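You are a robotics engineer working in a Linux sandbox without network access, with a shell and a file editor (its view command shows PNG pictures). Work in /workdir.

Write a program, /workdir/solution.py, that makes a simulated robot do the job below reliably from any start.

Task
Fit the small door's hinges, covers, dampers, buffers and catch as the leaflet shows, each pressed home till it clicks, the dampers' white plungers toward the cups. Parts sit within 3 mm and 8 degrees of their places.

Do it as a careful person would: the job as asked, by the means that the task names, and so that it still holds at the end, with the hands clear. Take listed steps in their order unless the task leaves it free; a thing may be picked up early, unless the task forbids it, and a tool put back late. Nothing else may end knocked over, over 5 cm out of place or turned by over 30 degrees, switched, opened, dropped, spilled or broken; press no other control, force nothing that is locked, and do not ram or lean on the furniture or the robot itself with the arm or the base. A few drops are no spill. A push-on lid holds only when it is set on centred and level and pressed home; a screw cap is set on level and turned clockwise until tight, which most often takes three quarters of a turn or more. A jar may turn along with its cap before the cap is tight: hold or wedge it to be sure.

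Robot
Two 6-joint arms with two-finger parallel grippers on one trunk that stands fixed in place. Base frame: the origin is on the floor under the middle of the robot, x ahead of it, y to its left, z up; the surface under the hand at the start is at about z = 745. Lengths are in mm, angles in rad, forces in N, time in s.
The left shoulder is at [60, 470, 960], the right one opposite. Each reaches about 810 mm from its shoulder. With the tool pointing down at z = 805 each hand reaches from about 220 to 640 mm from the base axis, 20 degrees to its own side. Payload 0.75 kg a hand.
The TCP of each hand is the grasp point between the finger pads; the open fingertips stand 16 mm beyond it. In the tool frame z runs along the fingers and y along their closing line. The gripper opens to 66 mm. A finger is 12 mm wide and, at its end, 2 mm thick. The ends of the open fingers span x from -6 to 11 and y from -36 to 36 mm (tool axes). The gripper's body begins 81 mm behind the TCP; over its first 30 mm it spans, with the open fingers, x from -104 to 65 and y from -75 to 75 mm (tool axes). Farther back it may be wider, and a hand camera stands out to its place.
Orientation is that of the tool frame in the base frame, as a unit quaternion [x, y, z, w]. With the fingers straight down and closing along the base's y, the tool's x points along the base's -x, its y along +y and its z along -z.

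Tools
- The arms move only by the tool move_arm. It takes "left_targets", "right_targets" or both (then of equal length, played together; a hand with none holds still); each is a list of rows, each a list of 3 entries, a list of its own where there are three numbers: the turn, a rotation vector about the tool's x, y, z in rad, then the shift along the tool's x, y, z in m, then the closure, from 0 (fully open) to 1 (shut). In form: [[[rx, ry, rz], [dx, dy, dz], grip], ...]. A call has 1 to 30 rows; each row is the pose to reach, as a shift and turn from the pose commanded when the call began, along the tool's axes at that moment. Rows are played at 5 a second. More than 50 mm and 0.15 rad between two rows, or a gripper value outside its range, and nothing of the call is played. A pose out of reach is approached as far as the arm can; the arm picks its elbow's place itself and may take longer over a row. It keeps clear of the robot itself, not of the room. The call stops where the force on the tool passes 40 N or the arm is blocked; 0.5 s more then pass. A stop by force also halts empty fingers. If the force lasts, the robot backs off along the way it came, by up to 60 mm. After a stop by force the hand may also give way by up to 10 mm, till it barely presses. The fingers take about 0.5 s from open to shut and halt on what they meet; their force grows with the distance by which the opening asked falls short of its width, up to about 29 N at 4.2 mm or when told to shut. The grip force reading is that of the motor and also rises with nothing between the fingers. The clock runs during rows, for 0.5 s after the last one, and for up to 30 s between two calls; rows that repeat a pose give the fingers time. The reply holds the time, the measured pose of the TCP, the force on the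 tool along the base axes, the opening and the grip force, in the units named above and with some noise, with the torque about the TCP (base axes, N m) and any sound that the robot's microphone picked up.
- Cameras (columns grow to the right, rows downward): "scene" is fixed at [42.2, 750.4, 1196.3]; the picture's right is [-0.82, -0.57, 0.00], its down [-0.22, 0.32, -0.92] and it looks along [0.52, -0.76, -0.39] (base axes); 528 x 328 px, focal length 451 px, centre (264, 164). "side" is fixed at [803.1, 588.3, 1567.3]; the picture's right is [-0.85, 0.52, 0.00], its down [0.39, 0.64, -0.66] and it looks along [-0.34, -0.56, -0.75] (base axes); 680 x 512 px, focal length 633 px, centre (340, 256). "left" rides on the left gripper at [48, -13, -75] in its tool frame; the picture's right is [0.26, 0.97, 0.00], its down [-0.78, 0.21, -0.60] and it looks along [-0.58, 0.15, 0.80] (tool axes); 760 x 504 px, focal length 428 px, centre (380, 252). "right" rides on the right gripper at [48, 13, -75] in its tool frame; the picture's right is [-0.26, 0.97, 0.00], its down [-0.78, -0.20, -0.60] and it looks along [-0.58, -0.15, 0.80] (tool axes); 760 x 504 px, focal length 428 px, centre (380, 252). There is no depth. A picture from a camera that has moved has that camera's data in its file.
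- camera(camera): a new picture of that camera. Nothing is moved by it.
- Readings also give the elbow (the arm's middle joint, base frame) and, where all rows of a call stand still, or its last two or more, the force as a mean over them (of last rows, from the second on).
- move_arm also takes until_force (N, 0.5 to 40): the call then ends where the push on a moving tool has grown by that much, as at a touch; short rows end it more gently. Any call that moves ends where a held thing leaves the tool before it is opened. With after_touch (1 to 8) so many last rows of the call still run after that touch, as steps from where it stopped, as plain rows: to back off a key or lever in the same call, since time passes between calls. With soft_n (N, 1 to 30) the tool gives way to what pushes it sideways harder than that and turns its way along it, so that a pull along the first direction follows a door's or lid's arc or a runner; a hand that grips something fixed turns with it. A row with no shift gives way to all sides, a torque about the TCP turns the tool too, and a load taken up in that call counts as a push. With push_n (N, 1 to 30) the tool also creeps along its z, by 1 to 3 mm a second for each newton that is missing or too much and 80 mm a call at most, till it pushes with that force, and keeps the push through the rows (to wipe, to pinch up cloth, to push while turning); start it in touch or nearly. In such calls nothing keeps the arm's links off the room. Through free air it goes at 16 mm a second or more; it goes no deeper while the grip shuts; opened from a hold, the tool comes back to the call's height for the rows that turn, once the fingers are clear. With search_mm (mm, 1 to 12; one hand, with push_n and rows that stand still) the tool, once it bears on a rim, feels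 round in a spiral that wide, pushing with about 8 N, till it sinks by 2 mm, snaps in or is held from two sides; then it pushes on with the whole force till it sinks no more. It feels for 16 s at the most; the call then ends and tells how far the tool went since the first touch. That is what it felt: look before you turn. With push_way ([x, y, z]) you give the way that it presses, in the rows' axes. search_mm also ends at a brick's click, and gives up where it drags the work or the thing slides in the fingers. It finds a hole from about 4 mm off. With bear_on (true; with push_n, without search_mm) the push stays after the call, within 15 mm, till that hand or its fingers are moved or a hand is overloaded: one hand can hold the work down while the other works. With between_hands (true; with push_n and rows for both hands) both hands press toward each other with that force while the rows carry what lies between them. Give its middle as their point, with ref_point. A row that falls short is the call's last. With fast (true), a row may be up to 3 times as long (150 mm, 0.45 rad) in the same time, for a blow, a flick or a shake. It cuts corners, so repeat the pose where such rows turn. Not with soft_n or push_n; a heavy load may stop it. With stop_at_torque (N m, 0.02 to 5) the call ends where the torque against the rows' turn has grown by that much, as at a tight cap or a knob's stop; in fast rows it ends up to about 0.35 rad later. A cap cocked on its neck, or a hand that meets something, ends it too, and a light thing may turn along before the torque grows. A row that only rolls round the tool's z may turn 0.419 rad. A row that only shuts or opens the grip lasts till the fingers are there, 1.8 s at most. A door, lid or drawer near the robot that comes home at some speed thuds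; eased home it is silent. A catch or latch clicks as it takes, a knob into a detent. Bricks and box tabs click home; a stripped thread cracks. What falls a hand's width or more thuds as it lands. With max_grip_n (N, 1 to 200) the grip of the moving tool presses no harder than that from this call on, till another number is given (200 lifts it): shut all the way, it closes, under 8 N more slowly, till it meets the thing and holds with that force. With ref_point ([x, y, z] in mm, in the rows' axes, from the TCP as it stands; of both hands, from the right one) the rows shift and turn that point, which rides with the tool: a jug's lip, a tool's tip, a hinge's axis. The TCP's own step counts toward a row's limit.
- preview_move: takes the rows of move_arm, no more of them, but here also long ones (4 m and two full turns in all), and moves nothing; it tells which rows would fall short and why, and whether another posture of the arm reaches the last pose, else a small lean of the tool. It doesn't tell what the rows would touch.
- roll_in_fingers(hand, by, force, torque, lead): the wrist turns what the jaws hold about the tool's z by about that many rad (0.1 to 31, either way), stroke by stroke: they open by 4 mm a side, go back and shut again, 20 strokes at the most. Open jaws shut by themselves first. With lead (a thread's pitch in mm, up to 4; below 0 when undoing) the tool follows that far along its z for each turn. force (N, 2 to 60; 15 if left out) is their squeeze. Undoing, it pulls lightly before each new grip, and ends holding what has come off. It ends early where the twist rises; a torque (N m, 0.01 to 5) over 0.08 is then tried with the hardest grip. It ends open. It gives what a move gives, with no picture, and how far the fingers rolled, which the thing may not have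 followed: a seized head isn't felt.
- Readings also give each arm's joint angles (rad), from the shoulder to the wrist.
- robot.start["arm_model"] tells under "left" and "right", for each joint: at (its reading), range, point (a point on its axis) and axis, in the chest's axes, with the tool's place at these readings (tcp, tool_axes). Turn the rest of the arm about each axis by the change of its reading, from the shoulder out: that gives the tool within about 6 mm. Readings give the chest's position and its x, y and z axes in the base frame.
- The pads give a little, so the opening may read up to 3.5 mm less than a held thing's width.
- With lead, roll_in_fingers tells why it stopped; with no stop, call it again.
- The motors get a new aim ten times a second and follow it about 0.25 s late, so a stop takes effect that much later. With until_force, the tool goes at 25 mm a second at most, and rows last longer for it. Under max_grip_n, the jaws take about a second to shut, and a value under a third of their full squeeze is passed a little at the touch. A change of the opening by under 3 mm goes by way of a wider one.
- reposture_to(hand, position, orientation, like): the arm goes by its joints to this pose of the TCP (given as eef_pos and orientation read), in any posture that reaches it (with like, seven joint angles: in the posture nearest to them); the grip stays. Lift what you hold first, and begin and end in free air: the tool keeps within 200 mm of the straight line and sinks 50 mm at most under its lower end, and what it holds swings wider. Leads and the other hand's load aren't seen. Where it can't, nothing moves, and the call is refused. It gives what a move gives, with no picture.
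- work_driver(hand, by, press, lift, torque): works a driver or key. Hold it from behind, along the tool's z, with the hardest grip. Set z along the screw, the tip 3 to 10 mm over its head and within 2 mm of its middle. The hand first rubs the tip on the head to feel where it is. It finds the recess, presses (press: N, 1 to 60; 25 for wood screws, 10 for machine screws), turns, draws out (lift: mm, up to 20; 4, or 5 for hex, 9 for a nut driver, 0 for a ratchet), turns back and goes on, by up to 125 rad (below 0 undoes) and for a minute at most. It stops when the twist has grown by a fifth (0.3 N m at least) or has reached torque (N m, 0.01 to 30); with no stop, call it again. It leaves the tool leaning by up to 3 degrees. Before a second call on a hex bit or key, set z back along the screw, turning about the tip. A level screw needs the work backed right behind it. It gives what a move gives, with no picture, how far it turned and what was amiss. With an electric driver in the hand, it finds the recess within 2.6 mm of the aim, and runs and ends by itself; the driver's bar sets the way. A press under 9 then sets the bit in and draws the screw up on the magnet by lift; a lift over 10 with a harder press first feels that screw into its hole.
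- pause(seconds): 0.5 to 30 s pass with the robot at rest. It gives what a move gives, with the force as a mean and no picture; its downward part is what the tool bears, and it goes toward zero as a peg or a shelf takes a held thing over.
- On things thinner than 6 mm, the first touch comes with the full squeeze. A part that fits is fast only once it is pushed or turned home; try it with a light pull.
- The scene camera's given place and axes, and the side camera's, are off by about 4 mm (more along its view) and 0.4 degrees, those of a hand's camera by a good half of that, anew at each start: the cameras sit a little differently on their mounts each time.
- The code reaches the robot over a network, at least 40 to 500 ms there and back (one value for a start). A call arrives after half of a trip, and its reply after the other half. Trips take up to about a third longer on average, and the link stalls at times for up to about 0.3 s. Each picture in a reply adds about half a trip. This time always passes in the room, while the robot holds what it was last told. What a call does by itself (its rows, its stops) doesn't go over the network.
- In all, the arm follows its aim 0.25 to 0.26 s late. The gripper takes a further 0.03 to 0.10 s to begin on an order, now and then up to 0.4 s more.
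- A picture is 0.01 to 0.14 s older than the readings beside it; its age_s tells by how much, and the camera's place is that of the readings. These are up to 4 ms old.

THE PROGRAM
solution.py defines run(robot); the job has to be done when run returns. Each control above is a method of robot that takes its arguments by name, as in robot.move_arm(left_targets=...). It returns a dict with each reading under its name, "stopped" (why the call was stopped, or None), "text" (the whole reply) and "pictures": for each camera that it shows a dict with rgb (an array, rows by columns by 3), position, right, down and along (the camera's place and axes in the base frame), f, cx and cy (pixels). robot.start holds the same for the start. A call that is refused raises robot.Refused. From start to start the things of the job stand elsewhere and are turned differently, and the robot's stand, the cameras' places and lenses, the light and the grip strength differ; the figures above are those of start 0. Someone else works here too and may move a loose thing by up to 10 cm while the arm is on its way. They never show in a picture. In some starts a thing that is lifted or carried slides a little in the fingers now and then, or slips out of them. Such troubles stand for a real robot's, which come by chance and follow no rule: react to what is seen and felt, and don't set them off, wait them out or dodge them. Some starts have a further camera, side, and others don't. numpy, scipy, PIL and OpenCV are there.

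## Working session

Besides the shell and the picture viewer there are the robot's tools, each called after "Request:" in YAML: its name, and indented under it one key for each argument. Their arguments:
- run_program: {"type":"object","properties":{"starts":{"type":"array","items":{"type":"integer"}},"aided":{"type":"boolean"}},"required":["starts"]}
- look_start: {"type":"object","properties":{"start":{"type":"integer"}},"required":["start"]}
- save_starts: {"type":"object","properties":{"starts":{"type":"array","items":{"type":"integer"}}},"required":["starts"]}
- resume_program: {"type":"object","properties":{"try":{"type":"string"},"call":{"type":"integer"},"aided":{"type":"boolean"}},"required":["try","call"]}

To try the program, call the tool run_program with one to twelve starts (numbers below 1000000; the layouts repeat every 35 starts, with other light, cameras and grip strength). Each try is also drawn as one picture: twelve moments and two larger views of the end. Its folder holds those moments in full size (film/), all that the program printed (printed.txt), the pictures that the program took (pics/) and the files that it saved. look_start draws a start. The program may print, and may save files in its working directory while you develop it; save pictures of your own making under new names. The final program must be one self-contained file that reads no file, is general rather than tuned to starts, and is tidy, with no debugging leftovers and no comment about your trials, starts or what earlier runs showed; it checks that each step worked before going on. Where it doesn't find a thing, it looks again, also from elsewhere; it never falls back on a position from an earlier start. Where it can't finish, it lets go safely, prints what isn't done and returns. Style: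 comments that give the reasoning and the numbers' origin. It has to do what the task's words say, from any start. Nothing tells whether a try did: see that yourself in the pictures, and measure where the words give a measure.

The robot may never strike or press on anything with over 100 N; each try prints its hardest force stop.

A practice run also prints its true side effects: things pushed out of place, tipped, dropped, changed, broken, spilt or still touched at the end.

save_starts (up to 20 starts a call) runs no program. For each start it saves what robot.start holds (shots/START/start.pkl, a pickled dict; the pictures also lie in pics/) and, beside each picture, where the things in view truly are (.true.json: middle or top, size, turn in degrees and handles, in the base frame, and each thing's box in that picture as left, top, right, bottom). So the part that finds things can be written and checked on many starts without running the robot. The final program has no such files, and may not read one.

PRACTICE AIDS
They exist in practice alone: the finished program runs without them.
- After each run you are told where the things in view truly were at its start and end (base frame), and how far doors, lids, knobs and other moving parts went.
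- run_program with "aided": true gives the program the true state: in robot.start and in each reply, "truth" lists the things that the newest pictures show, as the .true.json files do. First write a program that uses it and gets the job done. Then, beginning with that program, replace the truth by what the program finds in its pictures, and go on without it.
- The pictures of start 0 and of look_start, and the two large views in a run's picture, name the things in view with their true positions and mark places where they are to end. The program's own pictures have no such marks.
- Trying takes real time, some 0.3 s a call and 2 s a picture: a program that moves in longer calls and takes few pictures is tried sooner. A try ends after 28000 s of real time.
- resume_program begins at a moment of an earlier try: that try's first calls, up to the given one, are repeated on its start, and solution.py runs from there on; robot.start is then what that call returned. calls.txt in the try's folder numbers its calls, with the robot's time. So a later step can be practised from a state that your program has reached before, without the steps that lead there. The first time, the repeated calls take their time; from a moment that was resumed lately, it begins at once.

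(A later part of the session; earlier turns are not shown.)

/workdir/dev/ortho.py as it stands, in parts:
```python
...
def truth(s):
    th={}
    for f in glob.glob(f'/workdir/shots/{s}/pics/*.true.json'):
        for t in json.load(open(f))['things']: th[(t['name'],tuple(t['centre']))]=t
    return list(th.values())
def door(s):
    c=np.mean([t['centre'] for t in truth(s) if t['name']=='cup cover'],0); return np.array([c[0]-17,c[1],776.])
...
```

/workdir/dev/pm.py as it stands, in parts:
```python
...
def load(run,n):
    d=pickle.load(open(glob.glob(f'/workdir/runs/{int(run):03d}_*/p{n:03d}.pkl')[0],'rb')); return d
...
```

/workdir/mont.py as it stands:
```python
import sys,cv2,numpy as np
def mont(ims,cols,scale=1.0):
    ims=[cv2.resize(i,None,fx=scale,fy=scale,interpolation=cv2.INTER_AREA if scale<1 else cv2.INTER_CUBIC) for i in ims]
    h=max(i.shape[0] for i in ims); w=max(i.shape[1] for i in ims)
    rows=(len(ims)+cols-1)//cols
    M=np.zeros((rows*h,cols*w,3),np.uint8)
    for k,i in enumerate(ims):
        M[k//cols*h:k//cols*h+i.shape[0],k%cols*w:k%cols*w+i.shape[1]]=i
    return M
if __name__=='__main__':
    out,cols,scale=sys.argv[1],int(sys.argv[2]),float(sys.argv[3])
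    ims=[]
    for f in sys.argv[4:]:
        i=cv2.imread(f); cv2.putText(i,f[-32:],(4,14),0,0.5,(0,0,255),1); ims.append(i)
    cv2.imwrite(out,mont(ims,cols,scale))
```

```bash
cd /workdir; cat dev/eng.py dev/jigba.py dev/parts.py dev/partba.py dev/fing2.py dev/pm.py dev/ortho.py
```

```text
from kin import *
import cv2
from scipy.spatial import ConvexHull
def box(x0,x1,y0,y1,z0,z1):
    return np.array([[x,y,z] for x in(x0,x1) for y in(y0,y1) for z in(z0,z1)],float)
def circle(x,y,z,r,n=24):
    a=np.arange(n)*2*np.pi/n; return np.c_[x+r*np.cos(a),y+r*np.sin(a),z+0*a]
def lathe(x,y,prof,n=32):
    return np.vstack([circle(x,y,z,r,n) for r,z in prof])
def app(T,P): return P@T[:3,:3].T+T[:3,3]
def unit(v): return v/np.maximum(np.linalg.norm(v,axis=-1,keepdims=True),1e-9)
class Shape:
    def __init__(s):
        s.solids=[];s.planes=[];s.outline=[];s.rows=[];s.tags=[]
    def solid(s,P,outline=False,tone=0):
        e=ConvexHull(P).equations; e=e[np.unique(e.round(3),axis=0,return_index=True)[1]]
        if outline: s.outline.append((len(s.solids),tone))
        s.solids.append(P); s.planes.append(e)
    def line(s,a,b,bright=(0,0,0),shown=(0,0,0),step=2.5,w=1.,n=None):
        a,b=np.array(a,float),np.array(b,float); L=np.linalg.norm(b-a); n=n or max(2,int(round(L,3)/step))
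        t=(np.arange(n)[:,None]+.5)/n
        s.rows.append(np.c_[a+t*(b-a),np.tile(np.r_[(b-a)/n,bright,shown,w],(n,1))])
    def ring(s,x,y,z,r,outside=1,n=24,w=1.):
        U=circle(0,0,0,1,n)
        s.rows.append(np.c_[U*r+[x,y,z],np.cross([0,0,1],U)*2*np.pi*r/n,U*outside,0*U,np.full(n,w)])
    def done(s):
        s.M=np.vstack(s.rows) if s.rows else np.zeros((0,13)); return s
    def hidden(s,P,eye,tol=.25):
        """ray from P to eye passes through a solid"""
        out=np.zeros(len(P),bool); D=eye-P; DD=(D*D).sum(1)
        for V,e in zip(s.solids,s.planes):
            c=V.mean(0); r2=((V-c)**2).sum(1).max()
            t=np.clip(((c-P)*D).sum(1)/DD,0,1)
            i=np.nonzero((((P+t[:,None]*D-c)**2).sum(1)<r2)&~out)[0]
            if not len(i): continue
            a=P[i]@e[:,:3].T+e[:,3]+tol; b=D[i]@e[:,:3].T
            b=np.where(np.abs(b)<1e-9,1e-9,b); t=-a/b
            lo=np.where(b<0,t,0).max(1); hi=np.where(b>0,t,1).min(1)
            out[i]=np.maximum(lo,0)<np.minimum(hi,1)
        return out
    def edges(s,T,f,px=4.):
        """T: shape in camera frame. rows: point, step, bright, shown, w"""
        eye=inv(T)[:3,3]; M=s.M
        M=M[((eye-M[:,:3])*M[:,9:12]).sum(1)>=0]; out=[M]
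        for i,tone in s.outline:
            V=s.solids[i]; Q=app(T,V)
            if Q[:,2].min()<8: continue
            u=f*Q[:,:2]/Q[:,2:]; k=cv2.convexHull(u.astype('f4'),returnPoints=False)[:,0]; k2=np.roll(k,-1)
            L=np.linalg.norm(u[k2]-u[k],axis=1); S=np.r_[0,np.cumsum(L)]; n=max(8,int(S[-1]/px))
            t=(np.arange(n)+.5)*S[-1]/n; j=np.searchsorted(S,t)-1; E=V[k2[j]]-V[k[j]]
            P=V[k[j]]+E*((t-S[j])/L[j])[:,None]
            out.append(np.c_[P,E/L[j,None]*S[-1]/n,unit(V.mean(0)-P)*tone,0*P,np.ones(n)])
        return np.vstack(out)
class View:
    def __init__(s,p,mask=None):
        s.rgb=p['rgb']; s.f=p['f']; s.c=np.array([p['cx'],p['cy']])-.5; s.read=camT(p)
        s.img=cv2.GaussianBlur(s.rgb.astype('f4'),(0,0),.7); s.H,s.W=s.rgb.shape[:2]
        s.free=np.ones((s.H,s.W),bool) if mask is None else ~mask
        s.free[:4]=s.free[-4:]=False; s.free[:,:4]=s.free[:,-4:]=False
        s._ch=None
    def pix(s,Q): return s.f*Q[...,:2]/np.maximum(Q[...,2:],1e-3)+s.c
    def ok(s,u):
        return s.free[np.clip(u[...,1]+.5,0,s.H-1).astype(int),np.clip(u[...,0]+.5,0,s.W-1).astype(int)]
    def samples(s,shape,T,others=(),px=4.):
        M=shape.edges(T,s.f,px); Q=app(T,M[:,:3]); k=(Q[:,2]>10)&s.ok(s.pix(Q)); M=M[k]
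        M=M[~shape.hidden(M[:,:3],inv(T)[:3,3])]
        for o,To in others:
            M=M[~o.hidden(app(inv(To)@T,M[:,:3]),inv(To)[:3,3],-1.)]
        Q=app(T,M[:,:3]); u=s.pix(Q); R=T[:3,:3].T
        t=(s.pix(Q+.01*M[:,3:6]@R)-u)*100; L=np.linalg.norm(t,axis=1); n=unit(t[:,::-1]*[1,-1])
        b=((s.pix(Q+.01*M[:,6:9]@R)-u)*n).sum(1); pol=np.abs(M[:,6:9]).sum(1)>0
        n[b<0]*=-1
        return M[:,:3],u,n,pol,M[:,12]*np.minimum(L/px,1.)
    def find(s,u,n,pol,reach):
        """offset along n of the best edge, and its strength"""
        k=np.arange(-int(reach+2.5),int(reach+2.5)+.1,.5 if reach<5 else 1.).astype('f4')
        X=(u[:,None]+k[None,:,None]*n[:,None]).astype('f4'); t=(n[:,::-1]*[1,-1]).astype('f4')[:,None]
        I=sum(cv2.remap(s.img,X+d*t,None,cv2.INTER_LINEAR,borderMode=cv2.BORDER_REPLICATE) for d in(-1.2,0,1.2))/3
        j=2 if reach<5 else 1; D=(I[:,2*j:]-I[:,:-2*j])/2; k=k[j:-j]
        g=D.mean(2); ch=np.linalg.norm(D-g[...,None],axis=2)
        G=np.hypot(g,1.2*ch); G=np.where(pol[:,None]&(g<0),1.2*ch*(g>-1.2*ch),G)*s.ok(X[:,j:-j])
        A,B,C=G[:,:-2],G[:,1:-1],G[:,2:]; k=k[1:-1]
        S=np.where((B>=A)&(B>C),B/(B+6.)*np.exp(-.5*(k/(.8*reach))**2),0)
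        i=S.argmax(1); r=np.arange(len(u)); a,b,c=A[r,i],B[r,i],C[r,i]
        d=k[i]+(k[1]-k[0])*np.clip(.5*(a-c)/np.minimum(a-2*b+c,-1e-6),-.5,.5)
        return d,np.where(S[r,i]>0,b,0)
    def channels(s):
        if s._ch is None:
            g=cv2.resize(s.img.mean(2),None,fx=.5,fy=.5,interpolation=cv2.INTER_AREA)
            gx,gy=cv2.Scharr(g,-1,1,0)/32,cv2.Scharr(g,-1,0,1)/32; m=np.hypot(gx,gy)+1e-6
            fr=cv2.resize(s.free.astype('f4'),g.shape[::-1])>.99; out=[]
            for a in np.arange(12)*np.pi/6:
                c=np.maximum((gx*np.cos(a)+gy*np.sin(a))/m,0)**8*m*m/(m*m+36)*fr
                c=cv2.GaussianBlur(cv2.dilate(c.astype('f4'),np.ones((3,3))),(0,0),1.5)
                out.append((c-cv2.blur(c,(25,25))*.7)*fr)
            s._ch=np.array(out)
        return s._ch
    def rough(s,Q,n,pol,w):
        """Q (...,N,3) camera points"""
        ch=s.channels(); u=s.pix(Q); o=np.round(np.arctan2(n[:,1],n[:,0])/(np.pi/6)).astype(int)%12
        x=np.clip(u[...,0]/2+.25,0,ch.shape[2]-1).astype(int); y=np.clip(u[...,1]/2+.25,0,ch.shape[1]-1).astype(int)
        v=ch[o,y,x]
        if not pol.all(): v=np.where(pol,v,np.maximum(v,ch[(o+6)%12,y,x]))
        return v@w
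def twist(x): return T_(rot(x[:3]),x[3:])
def untwist(T): return np.r_[rvec(T[:3,:3]),T[:3,3]]
def measure(v,shape,T,reach,others=()):
    """rows of the normal equations for a twist in the camera frame"""
    P,u,n,pol,w=v.samples(shape,T,others)
    if len(P)<3: return np.zeros((0,6)),np.zeros(0),np.zeros(0),np.zeros(0),P
    d,g=v.find(u,n,pol,reach); Q=app(T,P)
    N=np.c_[n,-(n*Q[:,:2]).sum(1)/Q[:,2]]*(v.f/Q[:,2:])
    return np.c_[np.cross(Q,N),N],d,w*g*g/(g*g+9.),w,P
def robust(r,c): return 1/(1+(r/c)**2)**2
def fitcam(v,shape,C,C0,info,reaches=(12,8,5,3,2,2),others=()):
    """C camera in jig frame; info: prior information about twist in camera frame"""
    for reach in reaches:
        T=inv(C); J,d,w,w0,_=measure(v,shape,T,reach,[(o,T@To) for o,To in others])
        x=np.zeros(6); e=untwist(T@C0)
        for c in(1,.6,.4):
            W=w*robust(d-J@x,max(c*reach,.9))*.5
            H=(J.T*W)@J+info; x=np.linalg.solve(H,(J.T*W)@d-info@e)
        C=inv(twist(x)@T)
    r=d-J@x; good=(w*np.exp(-.5*(r/.8)**2)).sum()
    return C,good,good/max(w0.sum(),1),H
def draw(v,items,sc=1,col=(255,0,0)):
    im=cv2.resize(v.rgb,None,fx=sc,fy=sc,interpolation=cv2.INTER_CUBIC)
    for shape,T in items:
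        P,u,n,pol,w=v.samples(shape,T)
        for p in (u+.5)*sc-.5: cv2.circle(im,tuple(int(a) for a in p*16),10 if sc<2 else 14,col,-1,cv2.LINE_AA,4)
    return im[...,::-1].copy()
import sys; sys.path.insert(0,'/workdir/dev')
from eng import *
from pm import load,mont
from ex import CAM
import pickle
np.set_printoptions(precision=2,suppress=True,linewidth=170)
P0=dict(dx=95,dy=180,cx=-72.5,cy=110,cr=17.8,wx=-63,wy=22.5,wr=4.2,bx=73,by=153,br=3.5,kx=73,kr=5.2,rx=40,ry=125,
 n0=-93,n1=-41,ny=245,nw=35,nz=-5,nx=-67,ncr=18,nwx=-57.5,nwr=4.5,a0=-146,a1=-134,aw=7,az=6,m0=-108,m1=-68,my=325,mw=7,mz=-9,
 ux=-7,uy=325,uw=11,uz=-9,ur=3.8,tx=75,ty=-245,tw=14,tz=-9,tr=5.5,b0=-173,b1=107,bw=360,bz=-19,lx=10,ly=45,lz=-7,e1=104,e2=189,ez=-9,e3=60,e4=145)
def block(S,x0,x1,y0,y1,z0,z1,nn=None,w=1.,sides=(0,1,2,3)):
    y0,y1=sorted((y0,y1)); x0,x1=sorted((x0,x1)); S.solid(box(x0,x1,y0,y1,z0,z1))
    c=np.array([[x0,y0,z1],[x1,y0,z1],[x1,y1,z1],[x0,y1,z1]],float)
    for i in sides:
        a,b=c[i],c[(i+1)%4]; S.line(a,b,np.cross([0,0,1],unit(b-a)),n=nn[i%2],w=w)
def jig(p):
    g=type('g',(),p); S=Shape()
    block(S,-g.dx,g.dx,-g.dy,g.dy,-19,0,(60,110)); S.ring(g.kx,0,0,g.kr,n=16)
    S.solid(box(g.b0,g.b1,-g.bw,g.bw,-31,g.bz))
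    c=np.array([[g.b0,-g.bw,g.bz],[g.b1,-g.bw,g.bz],[g.b1,g.bw,g.bz],[g.b0,g.bw,g.bz]],float)
    for i in range(4):
        a,b=c[i],c[(i+1)%4]; o=np.cross(unit(b-a),[0,0,1]); n=(50,120)[i%2]
        S.line(a,b,o,-o,n=n,w=.5); S.line(a,b,-o,o,n=n,w=.5)
    c=np.array([[-g.lx,-g.ly,g.lz],[g.lx,-g.ly,g.lz],[g.lx,g.ly,g.lz],[-g.lx,g.ly,g.lz]],float)
    for s in(-1,1):
        for (x,y,z,r,wx,wr) in((g.cx,s*g.cy,0,g.cr,g.wx,g.wr),(g.nx,s*g.ny,g.nz,g.ncr,g.nwx,g.nwr)):
            S.ring(x,y,z,r,n=40)
            for t in(-1,1): S.ring(wx,y+t*g.wy,z,wr,n=12)
        S.ring(g.bx,s*g.by,0,g.br,n=12)
        block(S,g.n0,g.n1,s*g.ny-g.nw,s*g.ny+g.nw,-19,g.nz,(20,28))
        block(S,g.a0,g.a1,s*g.ny-g.aw,s*g.ny+g.aw,-19,g.az,(5,5))
        block(S,g.m0,g.m1,s*g.my-g.mw,s*g.my+g.mw,-19,g.mz,(16,5))
        block(S,g.ux-g.uw,g.ux+g.uw,s*g.uy-g.uw,s*g.uy+g.uw,-19,g.uz,(9,9)); S.ring(g.ux,s*g.uy,g.uz,g.ur,n=12)
        S.line([s*g.rx,-g.ry,0],[s*g.rx,g.ry,0],[s,0,0],[-s,0,0],n=60,w=.5)
        S.line([-g.rx,s*g.ry,0],[g.rx,s*g.ry,0],[0,s,0],[0,-s,0],n=20,w=.5)
        for t in(-1,1):
            S.line([t*g.e1,s*g.e4,g.ez],[t*g.e1,s*g.e2,g.ez],[-t,0,0],n=16); S.line([t*g.e3,s*g.e2,g.ez],[t*g.e1,s*g.e2,g.ez],[0,-s,0],n=16)
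            S.line([t*g.e3,s*181,g.ez],[t*g.e3,s*g.e2,g.ez],[t,0,0],n=3); S.line([t*96,s*g.e4,g.ez],[t*g.e1,s*g.e4,g.ez],[0,s,0],n=3)
    block(S,g.tx-g.tw,g.tx+g.tw,g.ty-g.tw,g.ty+g.tw,-19,g.tz,(11,11)); S.ring(g.tx,g.ty,g.tz,g.tr,n=14)
    return S.done()
def openmask(h):
    m=np.zeros((504,760),'u1')
    for P in([(0,108),(252,104),(252,170),(75,504),(0,504)],[(520,175),(760,285),(760,504),(560,504),(494,215)]): cv2.fillPoly(m,[np.array(P)],1)
    return (m if h=='left' else m[:,::-1])>0
def locate(v,S,C0,sig=(4,4,4,10,10,10),K=6):
    info=np.diag(1/np.r_[np.radians(sig[:3]),sig[3:]]**2)
    T=inv(C0); M=S.edges(T,v.f); free=v.free; 
    P,u,n,pol,w=v.samples(S,T)
    if len(P)<20: return C0,0,0,info
    Q=app(T,P); a=np.arange(-7,7.1,.7); G=np.radians(np.array(np.meshgrid(a,a,np.arange(-6,6.1,2))).reshape(3,-1).T)
    k=slice(None,None,max(1,len(Q)//250))
    sc=v.rough(np.einsum('gij,nj->gni',rot(G),Q[k]),n[k],pol[k],w[k]); best=None
    for _ in range(K):
        i=sc.argmax(); sc[np.abs((G-G[i])*[1,1,.4]).max(1)<.03]=-1e9
        r=fitcam(v,S,inv(T_(rot(G[i]))@T),C0,info,(12,12,8,5,3,2,2))
        if best is None or r[1]>best[1]: best=r
    return best
if __name__=='__main__':
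    S=jig(P0); O=T_(p=[-603,70,-776]); V=[];ims=[]
    for n in range(1,47):
        d=load(5,n); h=d['h']; v=View(d['r']['pictures'][h],openmask(h)); C0=O@v.read
        C,good,fr,H=locate(v,S,C0); v.C=C; v.n=n; v.h=h; v.good=good; v.fr=fr
        Tt=C0@inv(CAM[h]); E=C@inv(C0)@Tt
        print(n,h[0],int(good),round(fr,2),'tcp err',E[:3,3]-Tt[:3,3],'rot',np.degrees(rvec(E[:3,:3]@Tt[:3,:3].T)),'tool',np.degrees(rvec(Tt[:3,:3].T@E[:3,:3])))
        v._ch=None; V.append(v); ims.append(draw(v,[(S,inv(C))]))
    pickle.dump([(v.n,v.C,v.good,v.fr) for v in V],open('/workdir/v/cams5.pkl','wb'))
    cv2.imwrite('/workdir/v/a.png',mont([ims[i] for i in(0,2,3,6,11,26)],3,.85))
from eng import *
_D=unit(np.array([[1,0,0],[0,1,0],[0,0,1],[1,1,0],[1,0,1],[0,1,1],[1,1,1],[2.4,1,0],[1,2.4,0],[2.4,0,1],[1,0,2.4],[0,1,2.4],[0,2.4,1.]]))
def rbox(x0,x1,y0,y1,z0,z1,r):
    c=np.array([x0+x1,y0+y1,z0+z1])/2; h=np.array([x1-x0,y1-y0,z1-z0])/2-r
    return np.vstack([c+s*(h+r*_D) for s in box(-1,1,-1,1,-1,1)])
def rplate(x0,x1,y0,y1,z0,z1,r):
    U=circle(0,0,0,1,16)[:,:2]@np.array([[np.cos(.01),np.sin(.01)],[-np.sin(.01),np.cos(.01)]]); P=np.array([x0+x1,y0+y1])/2+np.sign(U)*(np.array([x1-x0,y1-y0])/2-r)+r*U
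    return np.vstack([np.c_[P,np.full(16,z)] for z in(z0,z1)])
def G(p): return type('g',(),p)
HP=dict(cr=17.2,cz=11.5,f0=3,f1=19,fw=31,ft=2,fr=4,dr=3.9,dz=10,hr=3,a0=-77,a1=-9,aw=9,az0=14,az1=26.5,s0=-70,s1=-24,sr=4,sz=28.3,l0=-12,l1=-3,lw=6,lz=21)
def hinge(p):
    g=G(p); S=Shape()
    S.solid(lathe(0,0,[(g.cr-.8,-g.cz),(g.cr,1.5-g.cz),(g.cr,0)]),True)
    S.solid(rplate(g.f0,g.f1,-g.fw,g.fw,0,g.ft,g.fr),True)
    for s in(-1,1):
        S.solid(lathe(9.5,22.5*s,[(g.dr-1,-g.dz),(g.dr,2-g.dz),(g.dr,0)],16),True); S.ring(9.5,22.5*s,g.ft,g.hr,n=10)
    S.solid(rbox(g.a0,g.a1,-g.aw,g.aw,g.az0,g.az1,1.5),True)
    S.solid(rbox(g.l0,g.l1,-g.lw,g.lw,-5,g.lz,2.5),True)
    for x in(g.s0,g.s1): S.ring(x,0,g.az1,g.sr,0,n=12)
    return S.done()
DP=dict(x0=-20,x1=20,w=12,h=12,r=2.5,s0=-15,s1=15,sw=11.8,si=9.3,sb=10.5,sz=9,px=32,pr=3.5,pz=6)
def damper(p):
    g=G(p); S=Shape()
    S.solid(rbox(g.x0,g.x1,-g.w,g.w,0,g.h,g.r),True)
    for s in(-1,1):
        S.solid(np.array([[x,s*y,z] for x in(g.s0,g.s1) for y,z in((g.sw,1),(g.sw,-g.sz),(g.sb,-g.sz),(g.si,2.5-g.sz),(g.si,1))]),True)
    S.solid(lathe(0,0,[(g.pr,g.x1-1),(g.pr,g.px-1),(g.pr-.8,g.px)],16)[:,[2,0,1]]+[0,0,g.pz],True)
    return S.done()
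BP=dict(R=6.8,h=10,c=1.5,r=3.5,L=8,e=.7)
KP=dict(R=10.3,h=9,c=1.2,r=5.4,L=10,e=.7)
def plug(p):
    g=G(p); S=Shape()
    S.solid(lathe(0,0,[(g.R,0),(g.R,g.h-g.c),(g.R-g.c,g.h)]),True)
    S.solid(lathe(0,0,[(g.r-g.e,-g.L),(g.r,1.5-g.L),(g.r,0)],20),True)
    return S.done()
CP=dict(w=8.5,l=34,h=4,r=1.2,t=3,tw=6,ti=32,rw=5,rl=25,rz=-1)
def cover(p):
    g=G(p); S=Shape()
    S.solid(rbox(-g.w,g.w,-g.l,g.l,0,g.h,g.r),True)
    for s in(-1,1): S.solid(box(-g.tw,g.tw,s*g.ti,s*g.l,-g.t,.5),True)
    S.solid(box(-g.rw,g.rw,-g.rl,g.rl,-10.5,0),True)
    return S.done()
from parts import *
from jigba import *
from scipy.spatial import cKDTree
pj,cams=pickle.load(open('/workdir/v/jig5.pkl','rb')); J=jig(pj); cams=dict(cams)
def getv(n,run=5):
    d=load(run,n); v=View(d['r']['pictures'][d['h']],openmask(d['h'])); v.n=n
    if n in cams: v.T=cams[n]
    else: v.T=inv(locate(v,J,T_(p=[-603,70,-776])@v.read)[0])
    return v
def adj(T):
    R,p=T[:3,:3],T[:3,3]; A=np.zeros((6,6)); A[:3,:3]=A[3:,3:]=R; A[3:,:3]=np.cross(p,R.T).T; return A
def fit(build,p,names,objs,reaches,slack=1.):
    """objs: list of [T in jig, views]; each view gets a little slack"""
    K=len(names); p=dict(p); sl={}
    for it,reach in enumerate(reaches):
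        S=build(p); Sp=[build({**p,k:p[k]+.01}) for k in names] if it>2 else []
        n=K+6*len(objs); H=np.diag([1/4.]*K+([30]*3+[.02]*3)*len(objs)); b=np.zeros(n); tot=[0,0]; keep=[]
        for oi,(T,vs) in enumerate(objs):
            for v in vs:
                Tc=v.T@T@twist(sl.get((oi,v.n),np.zeros(6))); Jc,d,w,w0,P=measure(v,S,Tc,reach,[(J,v.T)] if build!=cover else [])
                if len(d)<5: continue
                A=np.zeros((len(d),n)); Jo=Jc@adj(Tc); A[:,K+6*oi:K+6*oi+6]=Jo; N=Jc[:,3:]@Tc[:3,:3]
                for k,s in enumerate(Sp):
                    E=s.edges(Tc,v.f)[:,:3]; dd,i=cKDTree(E).query(P); A[:,k]=((E[i]-P)*N).sum(1)*100*(dd<.1)
                W=w*robust(d,max(.5*reach,1)); L=np.diag([3e4]*3+[8]*3)/slack; e=sl.get((oi,v.n),np.zeros(6))
                Hs=np.linalg.inv((Jo.T*W)@Jo+L); B=(Jo.T*W)@A; g=(Jo.T*W)@d-L@e
                H+=(A.T*W)@A-B.T@Hs@B; b+=(A.T*W)@d-B.T@Hs@g; keep.append(((oi,v.n),e,Hs,B,g))
                tot[0]+=(w*np.exp(-.5*(d/.8)**2)).sum(); tot[1]+=w0.sum()
        x=np.linalg.solve(H,b)
        for key,e,Hs,B,g in keep: sl[key]=e+Hs@(g-B@x)
        for k,a in zip(names,x): p[k]+=a
        for oi,o in enumerate(objs): o[0]=o[0]@twist(x[K+6*oi:K+6*oi+6])
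    print(build.__name__,round(tot[0]/tot[1],2),{k:round(float(p[k]),2) for k in names})
    for T,vs in objs: print('  ',T[:3,3],Ro.from_matrix(T[:3,:3]).as_euler('ZYX',degrees=True))
    S=build(p); ims=[]
    for oi,(T,vs) in enumerate(objs):
        for v in vs:
            Tc=v.T@T@twist(sl.get((oi,v.n),np.zeros(6))); u=v.pix(app(Tc,np.vstack(S.solids))); c=(u.min(0)+u.max(0))/2; r=(u.max(0)-u.min(0)).max()*.55
            sc=150/r; M=np.array([[sc,0,160-sc*c[0]],[0,sc,160-sc*c[1]]]); im=cv2.warpAffine(v.rgb[...,::-1],M,(320,320),flags=cv2.INTER_CUBIC)
            for q in v.samples(S,Tc)[1]: cv2.circle(im,tuple(int(a*16) for a in M@np.r_[q,1]),14,(0,0,255),-1,cv2.LINE_AA,4)
            ims.append(im)
    return p,ims
def place(c,yaw,tilt,mid):
    R=Rz(yaw)@Ry(tilt); return T_(R,np.array(c)-[603,-70,776]-R@mid)
if __name__=='__main__':
    R=(10,8,8,8,6,6,5,4,4,3,3,2,2,2); ims=[]
    V=lambda *a:[getv(n) for n in a]
    p,i=fit(hinge,HP,list(HP),[[place([444,-304,770],-89,-21,[-29,0,8.3]),V(12,13,14,17,18,6)],[place([576,314,759],13,-21,[-29,0,8.3]),V(33,35,36,37,32)]],R); ims+=i
    p,i=fit(damper,DP,[k for k in DP if k not in('x0',)],[[place([431,267,767.3],207,0,[6,0,1.5]),V(38,39,42,43,44,45)],[place([777,-327,755.3],-65,0,[6,0,1.5]),V(7,23,4)]],R); ims+=i
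    p,i=fit(plug,BP,list(BP),[[place([463,213,765.7],0,0,[0,0,1]),V(29,39,43,44,45)],[place([689,-393,765.7],0,0,[0,0,1]),V(7,23,21)]],R); ims+=i[2:6]
    T=T_(Rz(-88)@Ry(61)); T[:3,3]=np.array([539,-366,766.])-[603,-70,776]
    p,i=fit(plug,KP,list(KP),[[T,V(4,5,6,17,19,8)]],R); ims+=i[:4]
    p,i=fit(cover,CP,list(CP),[[T_(p=[17,-245,-8.7]),V(4,5,7,8,9,2)],[T_(p=[17,245,-8.7]),V(30,28,29,26,33)]],R); ims+=[i[3],i[6]]
    cv2.imwrite('/workdir/v/a.png',mont(ims,6))
from partba import *
FP=dict(xa=8.8,xb=-1,z=17.8,y0=.2,sl=.1,xd=20.5,xf=-14,t=1.5,yg=24,xc=2.3,zc=.8,xe=9.8,xh=-7.5)
def finger(p,op):
    g=G(p); S=Shape()
    for s in(-1,1):
        I=lambda x,z,d=0:np.array([x,s*(op/2+g.y0+g.sl*.1*(g.z-z)+d),z])
        A,B,D,F=I(g.xa,g.z),I(g.xb,g.z),I(g.xd,-35),I(g.xf,-35); A2,B2=I(g.xa,g.z,g.t),I(g.xb,g.z,g.t); D2,F2=I(g.xd,-35,g.yg-5),I(g.xf,-35,g.yg-5)
        S.solid(np.array([A,B,D,F,A2,B2,D2,F2]))
        S.solid(np.array([[18.5+10*np.cos(a),s*(op/2+y),-50+10*np.sin(a)] for a in np.arange(12)*np.pi/6 for y in(7,28)]))
        S.line(A,B,[0,0,1],n=10); S.line(B,F,[-1,0,0],[0,-s,0],n=30); S.line(A2,D2,[0,s,0],n=30); S.line(A,A2,[0,0,1],n=2)
        S.line(A,D,n=20,shown=[0,-s,0],w=.5); C=I(g.xc,g.zc); S.line(C,I(g.xe,-35),n=16,shown=[0,-s,0],w=.5); S.line(C,I(g.xh,-35),n=16,shown=[0,-s,0],w=.5)
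    return S.done()
FP['sl']=1.
if __name__=='__main__':
    V=[(View(load(5,n)['r']['pictures']['left']),o) for n,o in((54,13.2),(56,26.3),(58,46.2),(60,66.1))]
    p=dict(FP); names=list(p); K=len(names); T=inv(CAM['left'])
    for reach in(10,10,10,8,8,6,6,4,4,3,3,2,2,2):
        H=np.diag([.1]*K+[1e7]*3+[1e4,1,1e4]); b=np.zeros(K+6); tot=np.zeros(2)
        for v,o in V:
            S=finger(p,o); Jc,d,w,w0,P=measure(v,S,T,reach); i=cKDTree(S.M[:,:3]).query(P)[1]; N=Jc[:,3:]@T[:3,:3]
            A=np.c_[np.array([((finger({**p,k:p[k]+.01},o).M[i,:3]-P)*N).sum(1)*100 for k in names]).T,Jc@adj(T)]
            W=w*robust(d,max(.5*reach,1)); H+=(A.T*W)@A; b+=(A.T*W)@d; tot+=[(w*np.exp(-.5*(d/.8)**2)).sum(),w.sum()]
        x=np.linalg.solve(H,b); T=T@twist(x[K:])
        for k,a in zip(names,x): p[k]+=a
    print(tot[0]/tot[1],{k:round(float(p[k]),2) for k in names},untwist(CAM['left']@T))
    ims=[draw(v,[(finger(p,o),T)]) for v,o in (V[0],V[2])]
    X={'left':[],'right':[]}
    for s in range(35):
        d=pickle.load(open(f'/workdir/shots/{s}/start.pkl','rb'))
        for h in X:
            v=View(d['pictures'][h]); S=finger(p,d[h+'_opening']); info=np.diag([1/np.radians(.25)**2]*3+[.2]*3); best=None
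            for o in box(-2,2,-2,2,-2,2):
                r=fitcam(v,S,T_(p=o)@CAM[h],CAM[h],info,(15,15,10,6,4,2,2))
                if best is None or r[1]>best[1]: best=r
            C=best[0]; X[h].append(np.r_[np.degrees(rvec(C[:3,:3]@CAM[h][:3,:3].T)),C[:3,3]-CAM[h][:3,3],best[2],(inv(tool(d,h))@v.read)[:3,3]-CAM[h][:3,3]])
    for h in X: X[h]=np.array(X[h]); print(h,X[h].mean(0),X[h].std(0),X[h][:,6].min(),sep='\n'); print([round(np.corrcoef(X[h][:,3+i],X[h][:,7+i])[0,1],2) for i in range(3)])
    print(X['left'][:6])
    cv2.imwrite('../v/a.png',mont(ims,2))
import sys,pickle,cv2,glob
sys.path.insert(0,'/workdir')
from mont import mont
def load(run,n):
    d=pickle.load(open(glob.glob(f'/workdir/runs/{int(run):03d}_*/p{n:03d}.pkl')[0],'rb')); return d
if __name__=='__main__':
    out,cols,sc,run=sys.argv[1],int(sys.argv[2]),float(sys.argv[3]),sys.argv[4]
    ims=[]
    for a in sys.argv[5:]:
        d=load(run,int(a)); i=d['r']['pictures'][d['h']]['rgb'][...,::-1].copy()
        cv2.putText(i,a+d['h'][0]+' '+d['label'],(4,22),0,0.8,(0,0,255),2); ims.append(i)
    cv2.imwrite(out,mont(ims,cols,sc))
import sys; sys.path.insert(0,'/workdir/dev')
from kin import *
import pickle,json,glob,cv2
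def truth(s):
    th={}
    for f in glob.glob(f'/workdir/shots/{s}/pics/*.true.json'):
        for t in json.load(open(f))['things']: th[(t['name'],tuple(t['centre']))]=t
    return list(th.values())
def door(s):
    c=np.mean([t['centre'] for t in truth(s) if t['name']=='cup cover'],0); return np.array([c[0]-17,c[1],776.])
def ortho(rgb,C,f,z,xr,yr,sc):
    ys=np.arange(yr[1],yr[0],-1/sc); xs=np.arange(xr[1],xr[0],-1/sc)
    Y,X=np.meshgrid(ys,xs); P=(np.stack([X,Y,0*X+z],-1)-C[:3,3])@C[:3,:3]
    u=f*P[...,0]/P[...,2]+rgb.shape[1]/2-.5; v=f*P[...,1]/P[...,2]+rgb.shape[0]/2-.5
    u[P[...,2]<1]=-99
    return cv2.remap(rgb,u.astype('f4'),v.astype('f4'),cv2.INTER_CUBIC)
def grid(im,xr,yr,sc,step):
    im=im.copy(); o=im.copy()
    for x in range(int(np.ceil(xr[0]/step))*step,int(xr[1])+1,step):
        r=int(round((xr[1]-x)*sc)); cv2.line(o,(0,r),(im.shape[1],r),(255,0,0),1); cv2.putText(im,str(x),(0,r),0,.4,(255,0,0)); cv2.putText(o,str(x),(0,r),0,.4,(255,0,0))
    for y in range(int(np.ceil(yr[0]/step))*step,int(yr[1])+1,step):
        c=int(round((yr[1]-y)*sc)); cv2.line(o,(c,0),(c,im.shape[0]),(255,0,0),1); cv2.putText(im,str(y),(c,10),0,.4,(255,0,0)); cv2.putText(o,str(y),(c,10),0,.4,(255,0,0))
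    return cv2.addWeighted(im,.7,o,.3,0)
if __name__=='__main__':
    xr,yr,sc=(-190,200),(-380,380),2.4
    out=[]
    for z in (0,-12):
        A=[]
        for s in range(35):
            d=pickle.load(open(f'/workdir/shots/{s}/start.pkl','rb')); p=d['pictures']['side']; C=camT(p); C[:3,3]-=door(s)
            A.append(ortho(p['rgb'],C,p['f'],z,xr,yr,sc))
        out.append(grid(np.median(A,0).astype('u1'),xr,yr,sc,20))
    cv2.imwrite('/workdir/v/a.png',out[0][...,::-1]); cv2.imwrite('/workdir/v/b.png',out[1][...,::-1])
```

```bash
cd /workdir; head -c 5000 summ.txt; echo; ls shots/0 shots/0/pics; python3 -c "
import json;d=json.load(open('shots/0/pics/000_side.true.json'));print(json.dumps(d)[:2500])"
```

```text
== 0 ['scene', 'right', 'left', 'side'] [358.5, 216.4, 1012.3] [346.2, -74.6, 1034.6] [-0.0, -0.1, 960.1] [60.0, 470.0, 0.0] [451, 428, 428, 633]
    cup cover [620.0, -315.0, 768.0] [68.0, 17.0, 7.0] -90.0 0 [764.0, 771.0] 
    cup cover [620.0, 175.0, 768.0] [68.0, 17.0, 7.0] -90.0 0 [764.0, 771.0] 
    door buffer [463.0, 213.0, 766.0] [14.0, 13.0, 18.0] -119.0 0 [757.0, 774.0] 
    door buffer [689.0, -393.0, 766.0] [14.0, 13.0, 18.0] 123.0 0 [757.0, 774.0] 
    door jig board [570.0, -70.0, 763.0] [720.0, 280.0, 37.0] -90.0 0 [745.0, 782.0] 
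    hinge damper [431.0, 267.0, 767.0] [24.0, 52.0, 21.0] 117.0 0 [757.0, 778.0] 
    hinge damper [777.0, -327.0, 755.0] [24.0, 52.0, 21.0] -155.0 0 [745.0, 766.0] 
    magnet catch [539.0, -366.0, 766.0] [21.0, 20.0, 19.0] -172.0 61 [749.0, 782.0] 
    press-in hinge [444.0, -304.0, 770.0] [62.0, 96.0, 40.0] -179.0 21 [735.0, 806.0] 
    press-in hinge [576.0, 314.0, 759.0] [62.0, 96.0, 40.0] -77.0 21 [723.0, 794.0] 
    small cabinet door [603.0, -70.0, 766.0] [360.0, 190.0, 19.0] -90.0 0 [757.0, 776.0] 
== 1 ['scene', 'right', 'left', 'side'] [298.1, 191.9, 1089.2] [283.8, -59.9, 1053.9] [-0.0, -0.0, 960.1] [60.0, 470.0, 0.0] [451, 428, 428, 537]
    cup cover [570.0, -265.0, 768.0] [68.0, 17.0, 7.0] -90.0 0 [764.0, 771.0] 
    cup cover [570.0, 225.0, 768.0] [68.0, 17.0, 7.0] -90.0 0 [764.0, 771.0] 
    door buffer [498.0, 327.0, 766.0] [14.0, 13.0, 18.0] 148.0 0 [757.0, 774.0] 
    door buffer [640.0, -353.0, 766.0] [14.0, 13.0, 18.0] 151.0 0 [757.0, 774.0] 
    door jig board [520.0, -20.0, 763.0] [720.0, 280.0, 37.0] -90.0 0 [745.0, 782.0] 
    hinge damper [369.0, 28.0, 767.0] [24.0, 52.0, 21.0] -87.0 53 [740.0, 794.0] 
    hinge damper [627.0, -295.0, 770.0] [24.0, 52.0, 21.0] -33.0 8 [756.0, 784.0] 
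    magnet catch [444.0, -395.0, 754.0] [21.0, 20.0, 19.0] 14.0 61 [737.0, 770.0] 
    press-in hinge [378.0, -253.0, 767.0] [62.0, 96.0, 40.0] -161.0 31 [725.0, 808.0] 
    press-in hinge [572.0, 416.0, 759.0] [62.0, 96.0, 40.0] -163.0 21 [723.0, 794.0] 
    small cabinet door [553.0, -20.0, 766.0] [360.0, 190.0, 19.0] -90.0 0 [757.0, 776.0] 
== 2 ['scene', 'right', 'left', 'side'] [422.4, 274.9, 1007.3] [339.3, -103.3, 1034.0] [-0.2, -0.1, 960.0] [60.0, 470.0, 0.0] [451, 428, 428, 650]
    cup cover [570.0, -315.0, 768.0] [68.0, 17.0, 7.0] -90.0 0 [764.0, 771.0] 
    cup cover [570.0, 175.0, 768.0] [68.0, 17.0, 7.0] -90.0 0 [764.0, 771.0] 
    door buffer [427.0, -461.0, 754.0] [14.0, 13.0, 18.0] 125.0 0 [745.0, 763.0] 
    door buffer [533.0, 156.0, 764.0] [14.0, 13.0, 18.0] 88.0 90 [754.0, 773.0] 
    door jig board [520.0, -70.0, 763.0] [720.0, 280.0, 37.0] -90.0 0 [745.0, 782.0] 
    hinge damper [389.0, 216.0, 767.0] [24.0, 52.0, 21.0] -46.0 0 [757.0, 778.0] 
    hinge damper [512.0, -470.0, 755.0] [24.0, 52.0, 21.0] -51.0 0 [745.0, 766.0] 
    magnet catch [367.0, -289.0, 754.0] [21.0, 20.0, 19.0] 105.0 0 [745.0, 764.0] 
    press-in hinge [348.0, 126.0, 763.0] [62.0, 96.0, 40.0] -70.0 27 [720.0, 806.0] 
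    press-in hinge [361.0, -25.0, 759.0] [62.0, 96.0, 40.0] -178.0 21 [721.0, 797.0] 
    small cabinet door [553.0, -70.0, 766.0] [360.0, 190.0, 19.0] -90.0 0 [757.0, 776.0] 
== 3 ['scene', 'right', 'left', 'side'] [310.4, 170.2, 1078.4] [344.4, -80.2, 1018.3] [-0.1, -0.0, 960.1] [60.0, 470.0, 0.0] [431, 428, 428, 703]
    cup cover [570.0, -265.0, 768.0] [68.0, 17.0, 7.0] -90.0 0 [764.0, 771.0] 
    cup cover [570.0, 225.0, 768.0] [68.0, 17.0, 7.0] -90.0 0 [764.0, 771.0] 
    door buffer [351.0, 304.0, 754.0] [14.0, 13.0, 18.0] -141.0 180 [745.0, 763.0] 
    door buffer [429.0, -198.0, 766.0] [14.0, 13.0, 18.0] -110.0 0 [757.0, 774.0] 
    door jig board [520.0, -20.0, 763.0] [720.0, 280.0, 37.0] -90.0 0 [745.0, 782.0] 
    hinge damper [390.0, -361.0, 767.0] [24.0, 52.0, 21.0] -116.0 0 [757.0, 778.0] 
    hinge damper [508.0, 226.0, 772.0] [24.0, 52.0, 21.0] -173.0 0 [762.0, 783.0] 
    magnet catch [406.0, -413.0, 754.0] [21.0, 20.0, 19.0] -155.0 0 [745.0, 764.0] 
    press-in hinge [378.0, 165.0, 767.0] [62.0, 96.0, 40.0] -121.0 31 [725.0, 808.0] 
    press-in hinge [395.0, -113.0, 770.0] [62.0, 96.0, 40.0] 40.0 21 [735.0, 806.0] 
    small cabinet door [553.0, -20.0, 766.0] [360.0, 190.0, 19.0] -90.0 0 [757.0, 776.0] 
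== 4 ['scene', 'right', 'left', 'side'] [345.6, 235.6, 1044.9] [281.7, -69.3, 1055.0] [-0.2, -0.1, 959.8] [60.0, 470.0, 0.0] [445, 428, 428, 582]
    cup cover [570.0, -315.0, 768.0] [68.0, 17.0, 7.0] -90.0 0 [764.0, 771.0] 
    cup cover [570.0, 175.0, 768.0] [68.0, 17.0, 7.0] -90.0 0 [764.0, 771.0] 
    door buffer [415.0, -180.0, 766.0] [14.0, 13.0, 18.0] -140.0 0 [757.0, 774.0] 
    door buffer [531.0, 316.0, 754.0] [14.0, 13.0, 18.0] -84.0 0 [745.0, 763.0] 
    door jig board [520.0, -70.0, 763.0] [720.0, 280.0, 37.0] -90.0 0 [745.0, 782.0] 
    hinge damper [418.0, 250.0, 767.0] [24.0, 52.0, 21.0] -17.0 0 [757.0, 778.0] 
    hinge damper [487.0, -448.0, 755.0] [24.0, 52.0, 21.0] 95.0 0 [745.0, 766.0] 
    magnet catch [709.0,
shots/0:
pics
start.pkl

shots/0/pics:
000_left.json
000_left.png
000_left.true.json
000_right.json
000_right.png
000_right.true.json
000_scene.json
000_scene.png
000_scene.true.json
000_side.json
000_side.png
000_side.true.json
{"time_s": 0.0, "things": [{"name": "press-in hinge", "centre": [576.0, 314.0, 759.0], "size": [62.0, 96.0, 40.0], "yaw": -77.0, "tilt": 21, "foot_top_z": [723.0, 794.0], "box": [336, 427, 405, 493]}, {"name": "press-in hinge", "centre": [444.0, -304.0, 770.0], "size": [62.0, 96.0, 40.0], "yaw": -179.0, "tilt": 21, "foot_top_z": [735.0, 806.0], "box": [230, 135, 271, 177]}, {"name": "cup cover", "centre": [620.0, 175.0, 768.0], "size": [68.0, 17.0, 7.0], "yaw": -90.0, "tilt": 0, "foot_top_z": [764.0, 771.0], "box": [280, 367, 313, 411]}, {"name": "cup cover", "centre": [620.0, -315.0, 768.0], "size": [68.0, 17.0, 7.0], "yaw": -90.0, "tilt": 0, "foot_top_z": [764.0, 771.0], "box": [156, 175, 179, 202]}, {"name": "hinge damper", "centre": [431.0, 267.0, 767.0], "size": [24.0, 52.0, 21.0], "yaw": 117.0, "tilt": 0, "foot_top_z":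 [757.0, 778.0], "box": [427, 359, 454, 393]}, {"name": "hinge damper", "centre": [777.0, -327.0, 755.0], "size": [24.0, 52.0, 21.0], "yaw": -155.0, "tilt": 0, "foot_top_z": [745.0, 766.0], "box": [72, 210, 98, 232]}, {"name": "door buffer", "centre": [463.0, 213.0, 766.0], "size": [14.0, 13.0, 18.0], "yaw": -119.0, "tilt": 0, "foot_top_z": [757.0, 774.0], "box": [397, 352, 407, 363]}, {"name": "door buffer", "centre": [689.0, -393.0, 766.0], "size": [14.0, 13.0, 18.0], "yaw": 123.0, "tilt": 0, "foot_top_z": [757.0, 774.0], "box": [113, 172, 121, 182]}, {"name": "magnet catch", "centre": [539.0, -366.0, 766.0], "size": [21.0, 20.0, 19.0], "yaw": -172.0, "tilt": 61, "foot_top_z": [749.0, 782.0], "box": [190, 152, 202, 162]}, {"name": "door jig board", "centre": [570.0, -70.0, 763.0], "size": [720.0, 280.0, 37.0], "yaw": -90.0, "tilt": 0, "foot_top_z": [745.0, 782.0], "box": [102, 127, 450, 496]}, {"name": "small cabinet door", "centre": [603.0, -70.0, 766.0], "size": [360.0, 190.0, 19.0], "yaw": -90.0, "tilt": 0, "foot_top_z": [757.0, 776.0], "box": [138, 183, 339, 380]}]}
```

View /workdir/start0/pics/000_side.png

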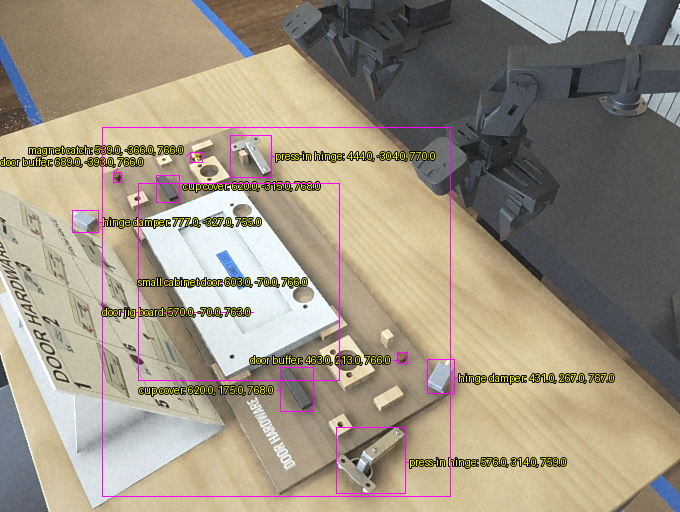

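```bash
cd /workdir; python3 - <<'E'
import sys; sys.path.insert(0,'dev')
from ortho import *
for s in range(35):
    t=truth(s); D=door(s); o=f'{s:2d} D({D[0]:.0f},{D[1]:.0f})'
    for nm,k in (('press-in hinge','H'),('hinge damper','D'),('door buffer','B'),('magnet catch','K')):
        for a in sorted([a for a in t if a['name']==nm],key=lambda a:a['centre'][1]):
            c=np.array(a['centre'])-D; o+=f" {k}({c[0]:.0f},{c[1]:.0f},{c[2]:.0f}|{a['tilt']})"
    print(o)
E
```

```text
 0 D(603,-70) H(-159,-234,-6|21) H(-27,384,-17|21) D(174,-257,-21|0) D(-172,337,-9|0) B(86,-323,-10|0) B(-140,283,-10|0) K(-64,-296,-10|61)
 1 D(553,-20) H(-175,-233,-9|31) H(19,436,-17|21) D(74,-275,-6|8) D(-184,48,-9|53) B(87,-333,-10|0) B(-55,347,-10|0) K(-109,-375,-22|61)
 2 D(553,-70) H(-192,45,-17|21) H(-205,196,-13|27) D(-41,-400,-21|0) D(-164,286,-9|0) B(-126,-391,-22|0) B(-20,226,-12|90) K(-186,-219,-22|0)
 3 D(553,-20) H(-158,-93,-6|21) H(-175,185,-9|31) D(-163,-341,-9|0) D(-45,246,-4|0) B(-124,-178,-10|0) B(-202,324,-22|180) K(-147,-393,-22|0)
 4 D(553,-70) H(-165,-285,-14|10) H(-167,-12,-9|31) D(-66,-378,-21|0) D(-135,320,-9|0) B(-138,-110,-10|0) B(-22,386,-22|0) K(156,-231,-22|180)
 5 D(553,-120) H(-190,-35,-13|53) H(50,350,-6|21) D(124,-308,-21|0) D(-5,388,-21|180) B(44,-230,-12|90) B(-157,39,-10|0) K(-168,-185,-10|0)
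 6 D(553,-70) H(141,-337,-15|31) H(-145,74,-6|21) D(-48,-385,-20|8) D(-188,248,-19|90) B(-110,-249,-10|0) B(-166,203,-10|0) K(-128,-193,-10|0)
 7 D(553,-20) H(-175,-233,-9|31) H(-190,-76,-17|21) D(-113,-411,-21|0) D(-169,55,-9|0) B(-26,-424,-22|0) B(-39,379,-22|0) K(9,-339,-10|0)
 8 D(603,-20) H(-165,-220,-9|31) H(37,364,-14|10) D(68,-391,-21|0) D(-167,-2,-9|0) B(86,-303,-10|0) B(-99,386,-22|0) K(-18,-353,-10|0)
 9 D(553,-20) H(-140,-246,3|3) H(-207,272,-13|26) D(-150,-78,-9|0) D(-60,409,-21|0) B(2,-418,-22|0) B(8,393,-22|0) K(82,-392,-22|180)
10 D(553,-20) H(48,-371,-14|10) H(-171,230,-14|10) D(-202,-128,-19|90) D(-162,40,-9|0) B(-27,-396,-22|0) B(137,274,-22|180) K(-130,-305,-10|0)
11 D(553,-70) H(-36,-404,-17|21) H(-64,351,-11|1) D(-163,-374,-16|31) D(-154,123,-9|0) B(-136,-21,-10|0) B(62,337,-10|0) K(-89,-310,-9|5)
12 D(553,-20) H(-190,-59,-17|21) H(-188,51,-17|21) D(139,-305,-21|0) D(-3,394,-21|180) B(-99,-423,-22|0) B(-168,378,-22|0) K(-47,-341,-10|0)
13 D(553,-70) H(-169,-97,-9|31) H(-123,396,-14|10) D(13,-413,-21|0) D(76,276,-9|0) B(-140,-337,-10|0) B(30,393,-22|0) K(-99,-400,-22|180)
14 D(553,-70) H(-33,-375,-17|21) H(-157,141,-6|21) D(-160,-387,-19|90) D(-144,400,-21|0) B(72,-350,-10|0) B(-112,214,-10|0) K(-131,-113,-10|0)
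15 D(553,-20) H(148,-304,-17|21) H(-97,298,-6|21) D(-20,-377,-19|90) D(48,322,-9|0) B(-107,-393,-22|0) B(-79,414,-22|0) K(-19,-283,-10|0)
16 D(553,-20) H(-78,-391,-17|21) H(-169,188,-14|10) D(-211,-289,-19|90) D(-76,384,-21|0) B(-152,-187,-10|0) B(69,319,-10|0) K(19,-411,-22|0)
17 D(553,-20) H(-205,91,-15|31) H(-172,229,-14|10) D(39,-407,-21|180) D(44,384,-20|7) B(-182,-131,-22|0) B(-7,376,-22|0) K(-187,-337,-22|61)
18 D(553,80) H(-196,-208,-17|21) H(-205,138,-15|30) D(92,-348,-9|0) D(81,329,-9|0) B(-67,-302,-10|0) B(40,407,-22|0) K(-215,-349,-22|180)
19 D(553,30) H(-202,71,-15|33) H(-179,211,-9|31) D(-143,-121,-9|0) D(-14,377,-18|7) B(-162,-59,-10|0) B(-161,392,-22|0) K(-133,-177,-10|0)
20 D(603,80) H(128,-324,-15|34) H(-193,300,-9|31) D(-139,-148,-9|0) D(-130,395,-19|90) B(-130,-326,-10|0) B(20,376,-22|0) K(-13,-420,-22|0)
21 D(553,-20) H(-179,-79,-9|31) H(-205,322,-15|31) D(-124,-278,-9|0) D(-155,86,-9|0) B(-103,-228,-10|0) B(-53,324,-12|90) K(-19,-260,-10|0)
22 D(553,-120) H(-157,28,-6|21) H(37,426,-17|21) D(-135,-324,-9|0) D(66,295,-9|0) B(-203,-256,-22|180) B(-203,343,-22|180) K(-155,-101,-10|0)
23 D(553,-20) H(-172,-243,-9|31) H(-193,40,-17|21) D(103,-300,-9|0) D(20,383,-18|25) B(-32,-406,-22|0) B(-100,293,-10|0) K(-162,-355,-10|0)
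24 D(603,30) H(-110,-379,-14|10) H(-193,96,-17|21) D(-199,-87,-19|90) D(-137,400,-21|0) B(11,-391,-22|0) B(-33,392,-22|0) K(80,-326,-10|0)
25 D(553,-20) H(-153,-315,-6|21) H(-139,332,-6|21) D(-1,-411,-21|0) D(93,299,-9|0) B(145,-301,-24|90) B(-43,415,-22|0) K(-23,-266,-10|0)
26 D(553,-20) H(-202,-307,-12|28) H(-159,220,-14|10) D(99,-329,-9|0) D(-182,89,-16|31) B(95,-275,-10|0) B(28,344,-10|0) K(95,-208,-10|0)
27 D(553,-20) H(-98,-245,2|0) H(-205,199,-13|27) D(-175,-128,-9|0) D(40,406,-21|180) B(164,-243,-22|0) B(48,211,-10|0) K(12,-416,-22|0)
28 D(553,30) H(-76,-405,-17|21) H(103,305,-6|21) D(73,-338,-9|0) D(-166,366,-16|31) B(-120,-79,-10|0) B(-161,131,-10|0) K(-74,-247,-10|61)
29 D(553,-70) H(-166,-147,-14|10) H(-14,410,-17|21) D(-186,-390,-21|0) D(-128,360,-9|0) B(98,-224,-10|0) B(33,313,-10|0) K(76,-346,-10|0)
30 D(603,-20) H(12,-402,-17|21) H(-191,58,-17|21) D(-120,-362,-9|0) D(-92,397,-21|0) B(29,-304,-10|0) B(-162,384,-22|0) K(95,-320,-10|0)
31 D(553,-20) H(65,-351,-14|10) H(-120,392,-17|21) D(-191,-373,-19|90) D(58,390,-19|90) B(-83,-372,-22|0) B(-154,163,-10|0) K(154,-266,-22|0)
32 D(603,-70) H(-185,-270,-9|31) H(-160,329,-7|26) D(-73,-402,-21|0) D(86,253,-9|0) B(40,-331,-10|0) B(-186,152,-22|0) K(-150,-29,-10|0)
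33 D(603,80) H(-107,-416,-17|21) H(-28,408,-17|21) D(-149,-221,-9|0) D(-154,100,-9|0) B(-101,-300,-10|0) B(-109,249,-10|0) K(-37,-419,-22|0)
34 D(553,-20) H(-208,-214,-15|29) H(-40,364,-11|0) D(-120,-392,-21|0) D(-160,17,-9|0) B(-124,-344,-10|0) B(-163,334,-10|0) K(30,-414,-22|0)
```

```bash
cd /workdir; python3 dev/pm.py v/a.png 2 1 5 24 11; ls runs/005_start0 | head -20
```

```text
calls.txt
film
film.png
p001.pkl
p002.pkl
p003.pkl
p004.pkl
p005.pkl
p006.pkl
p007.pkl
p008.pkl
p009.pkl
p010.pkl
p011.pkl
p012.pkl
p013.pkl
p014.pkl
p015.pkl
p016.pkl
p017.pkl
```

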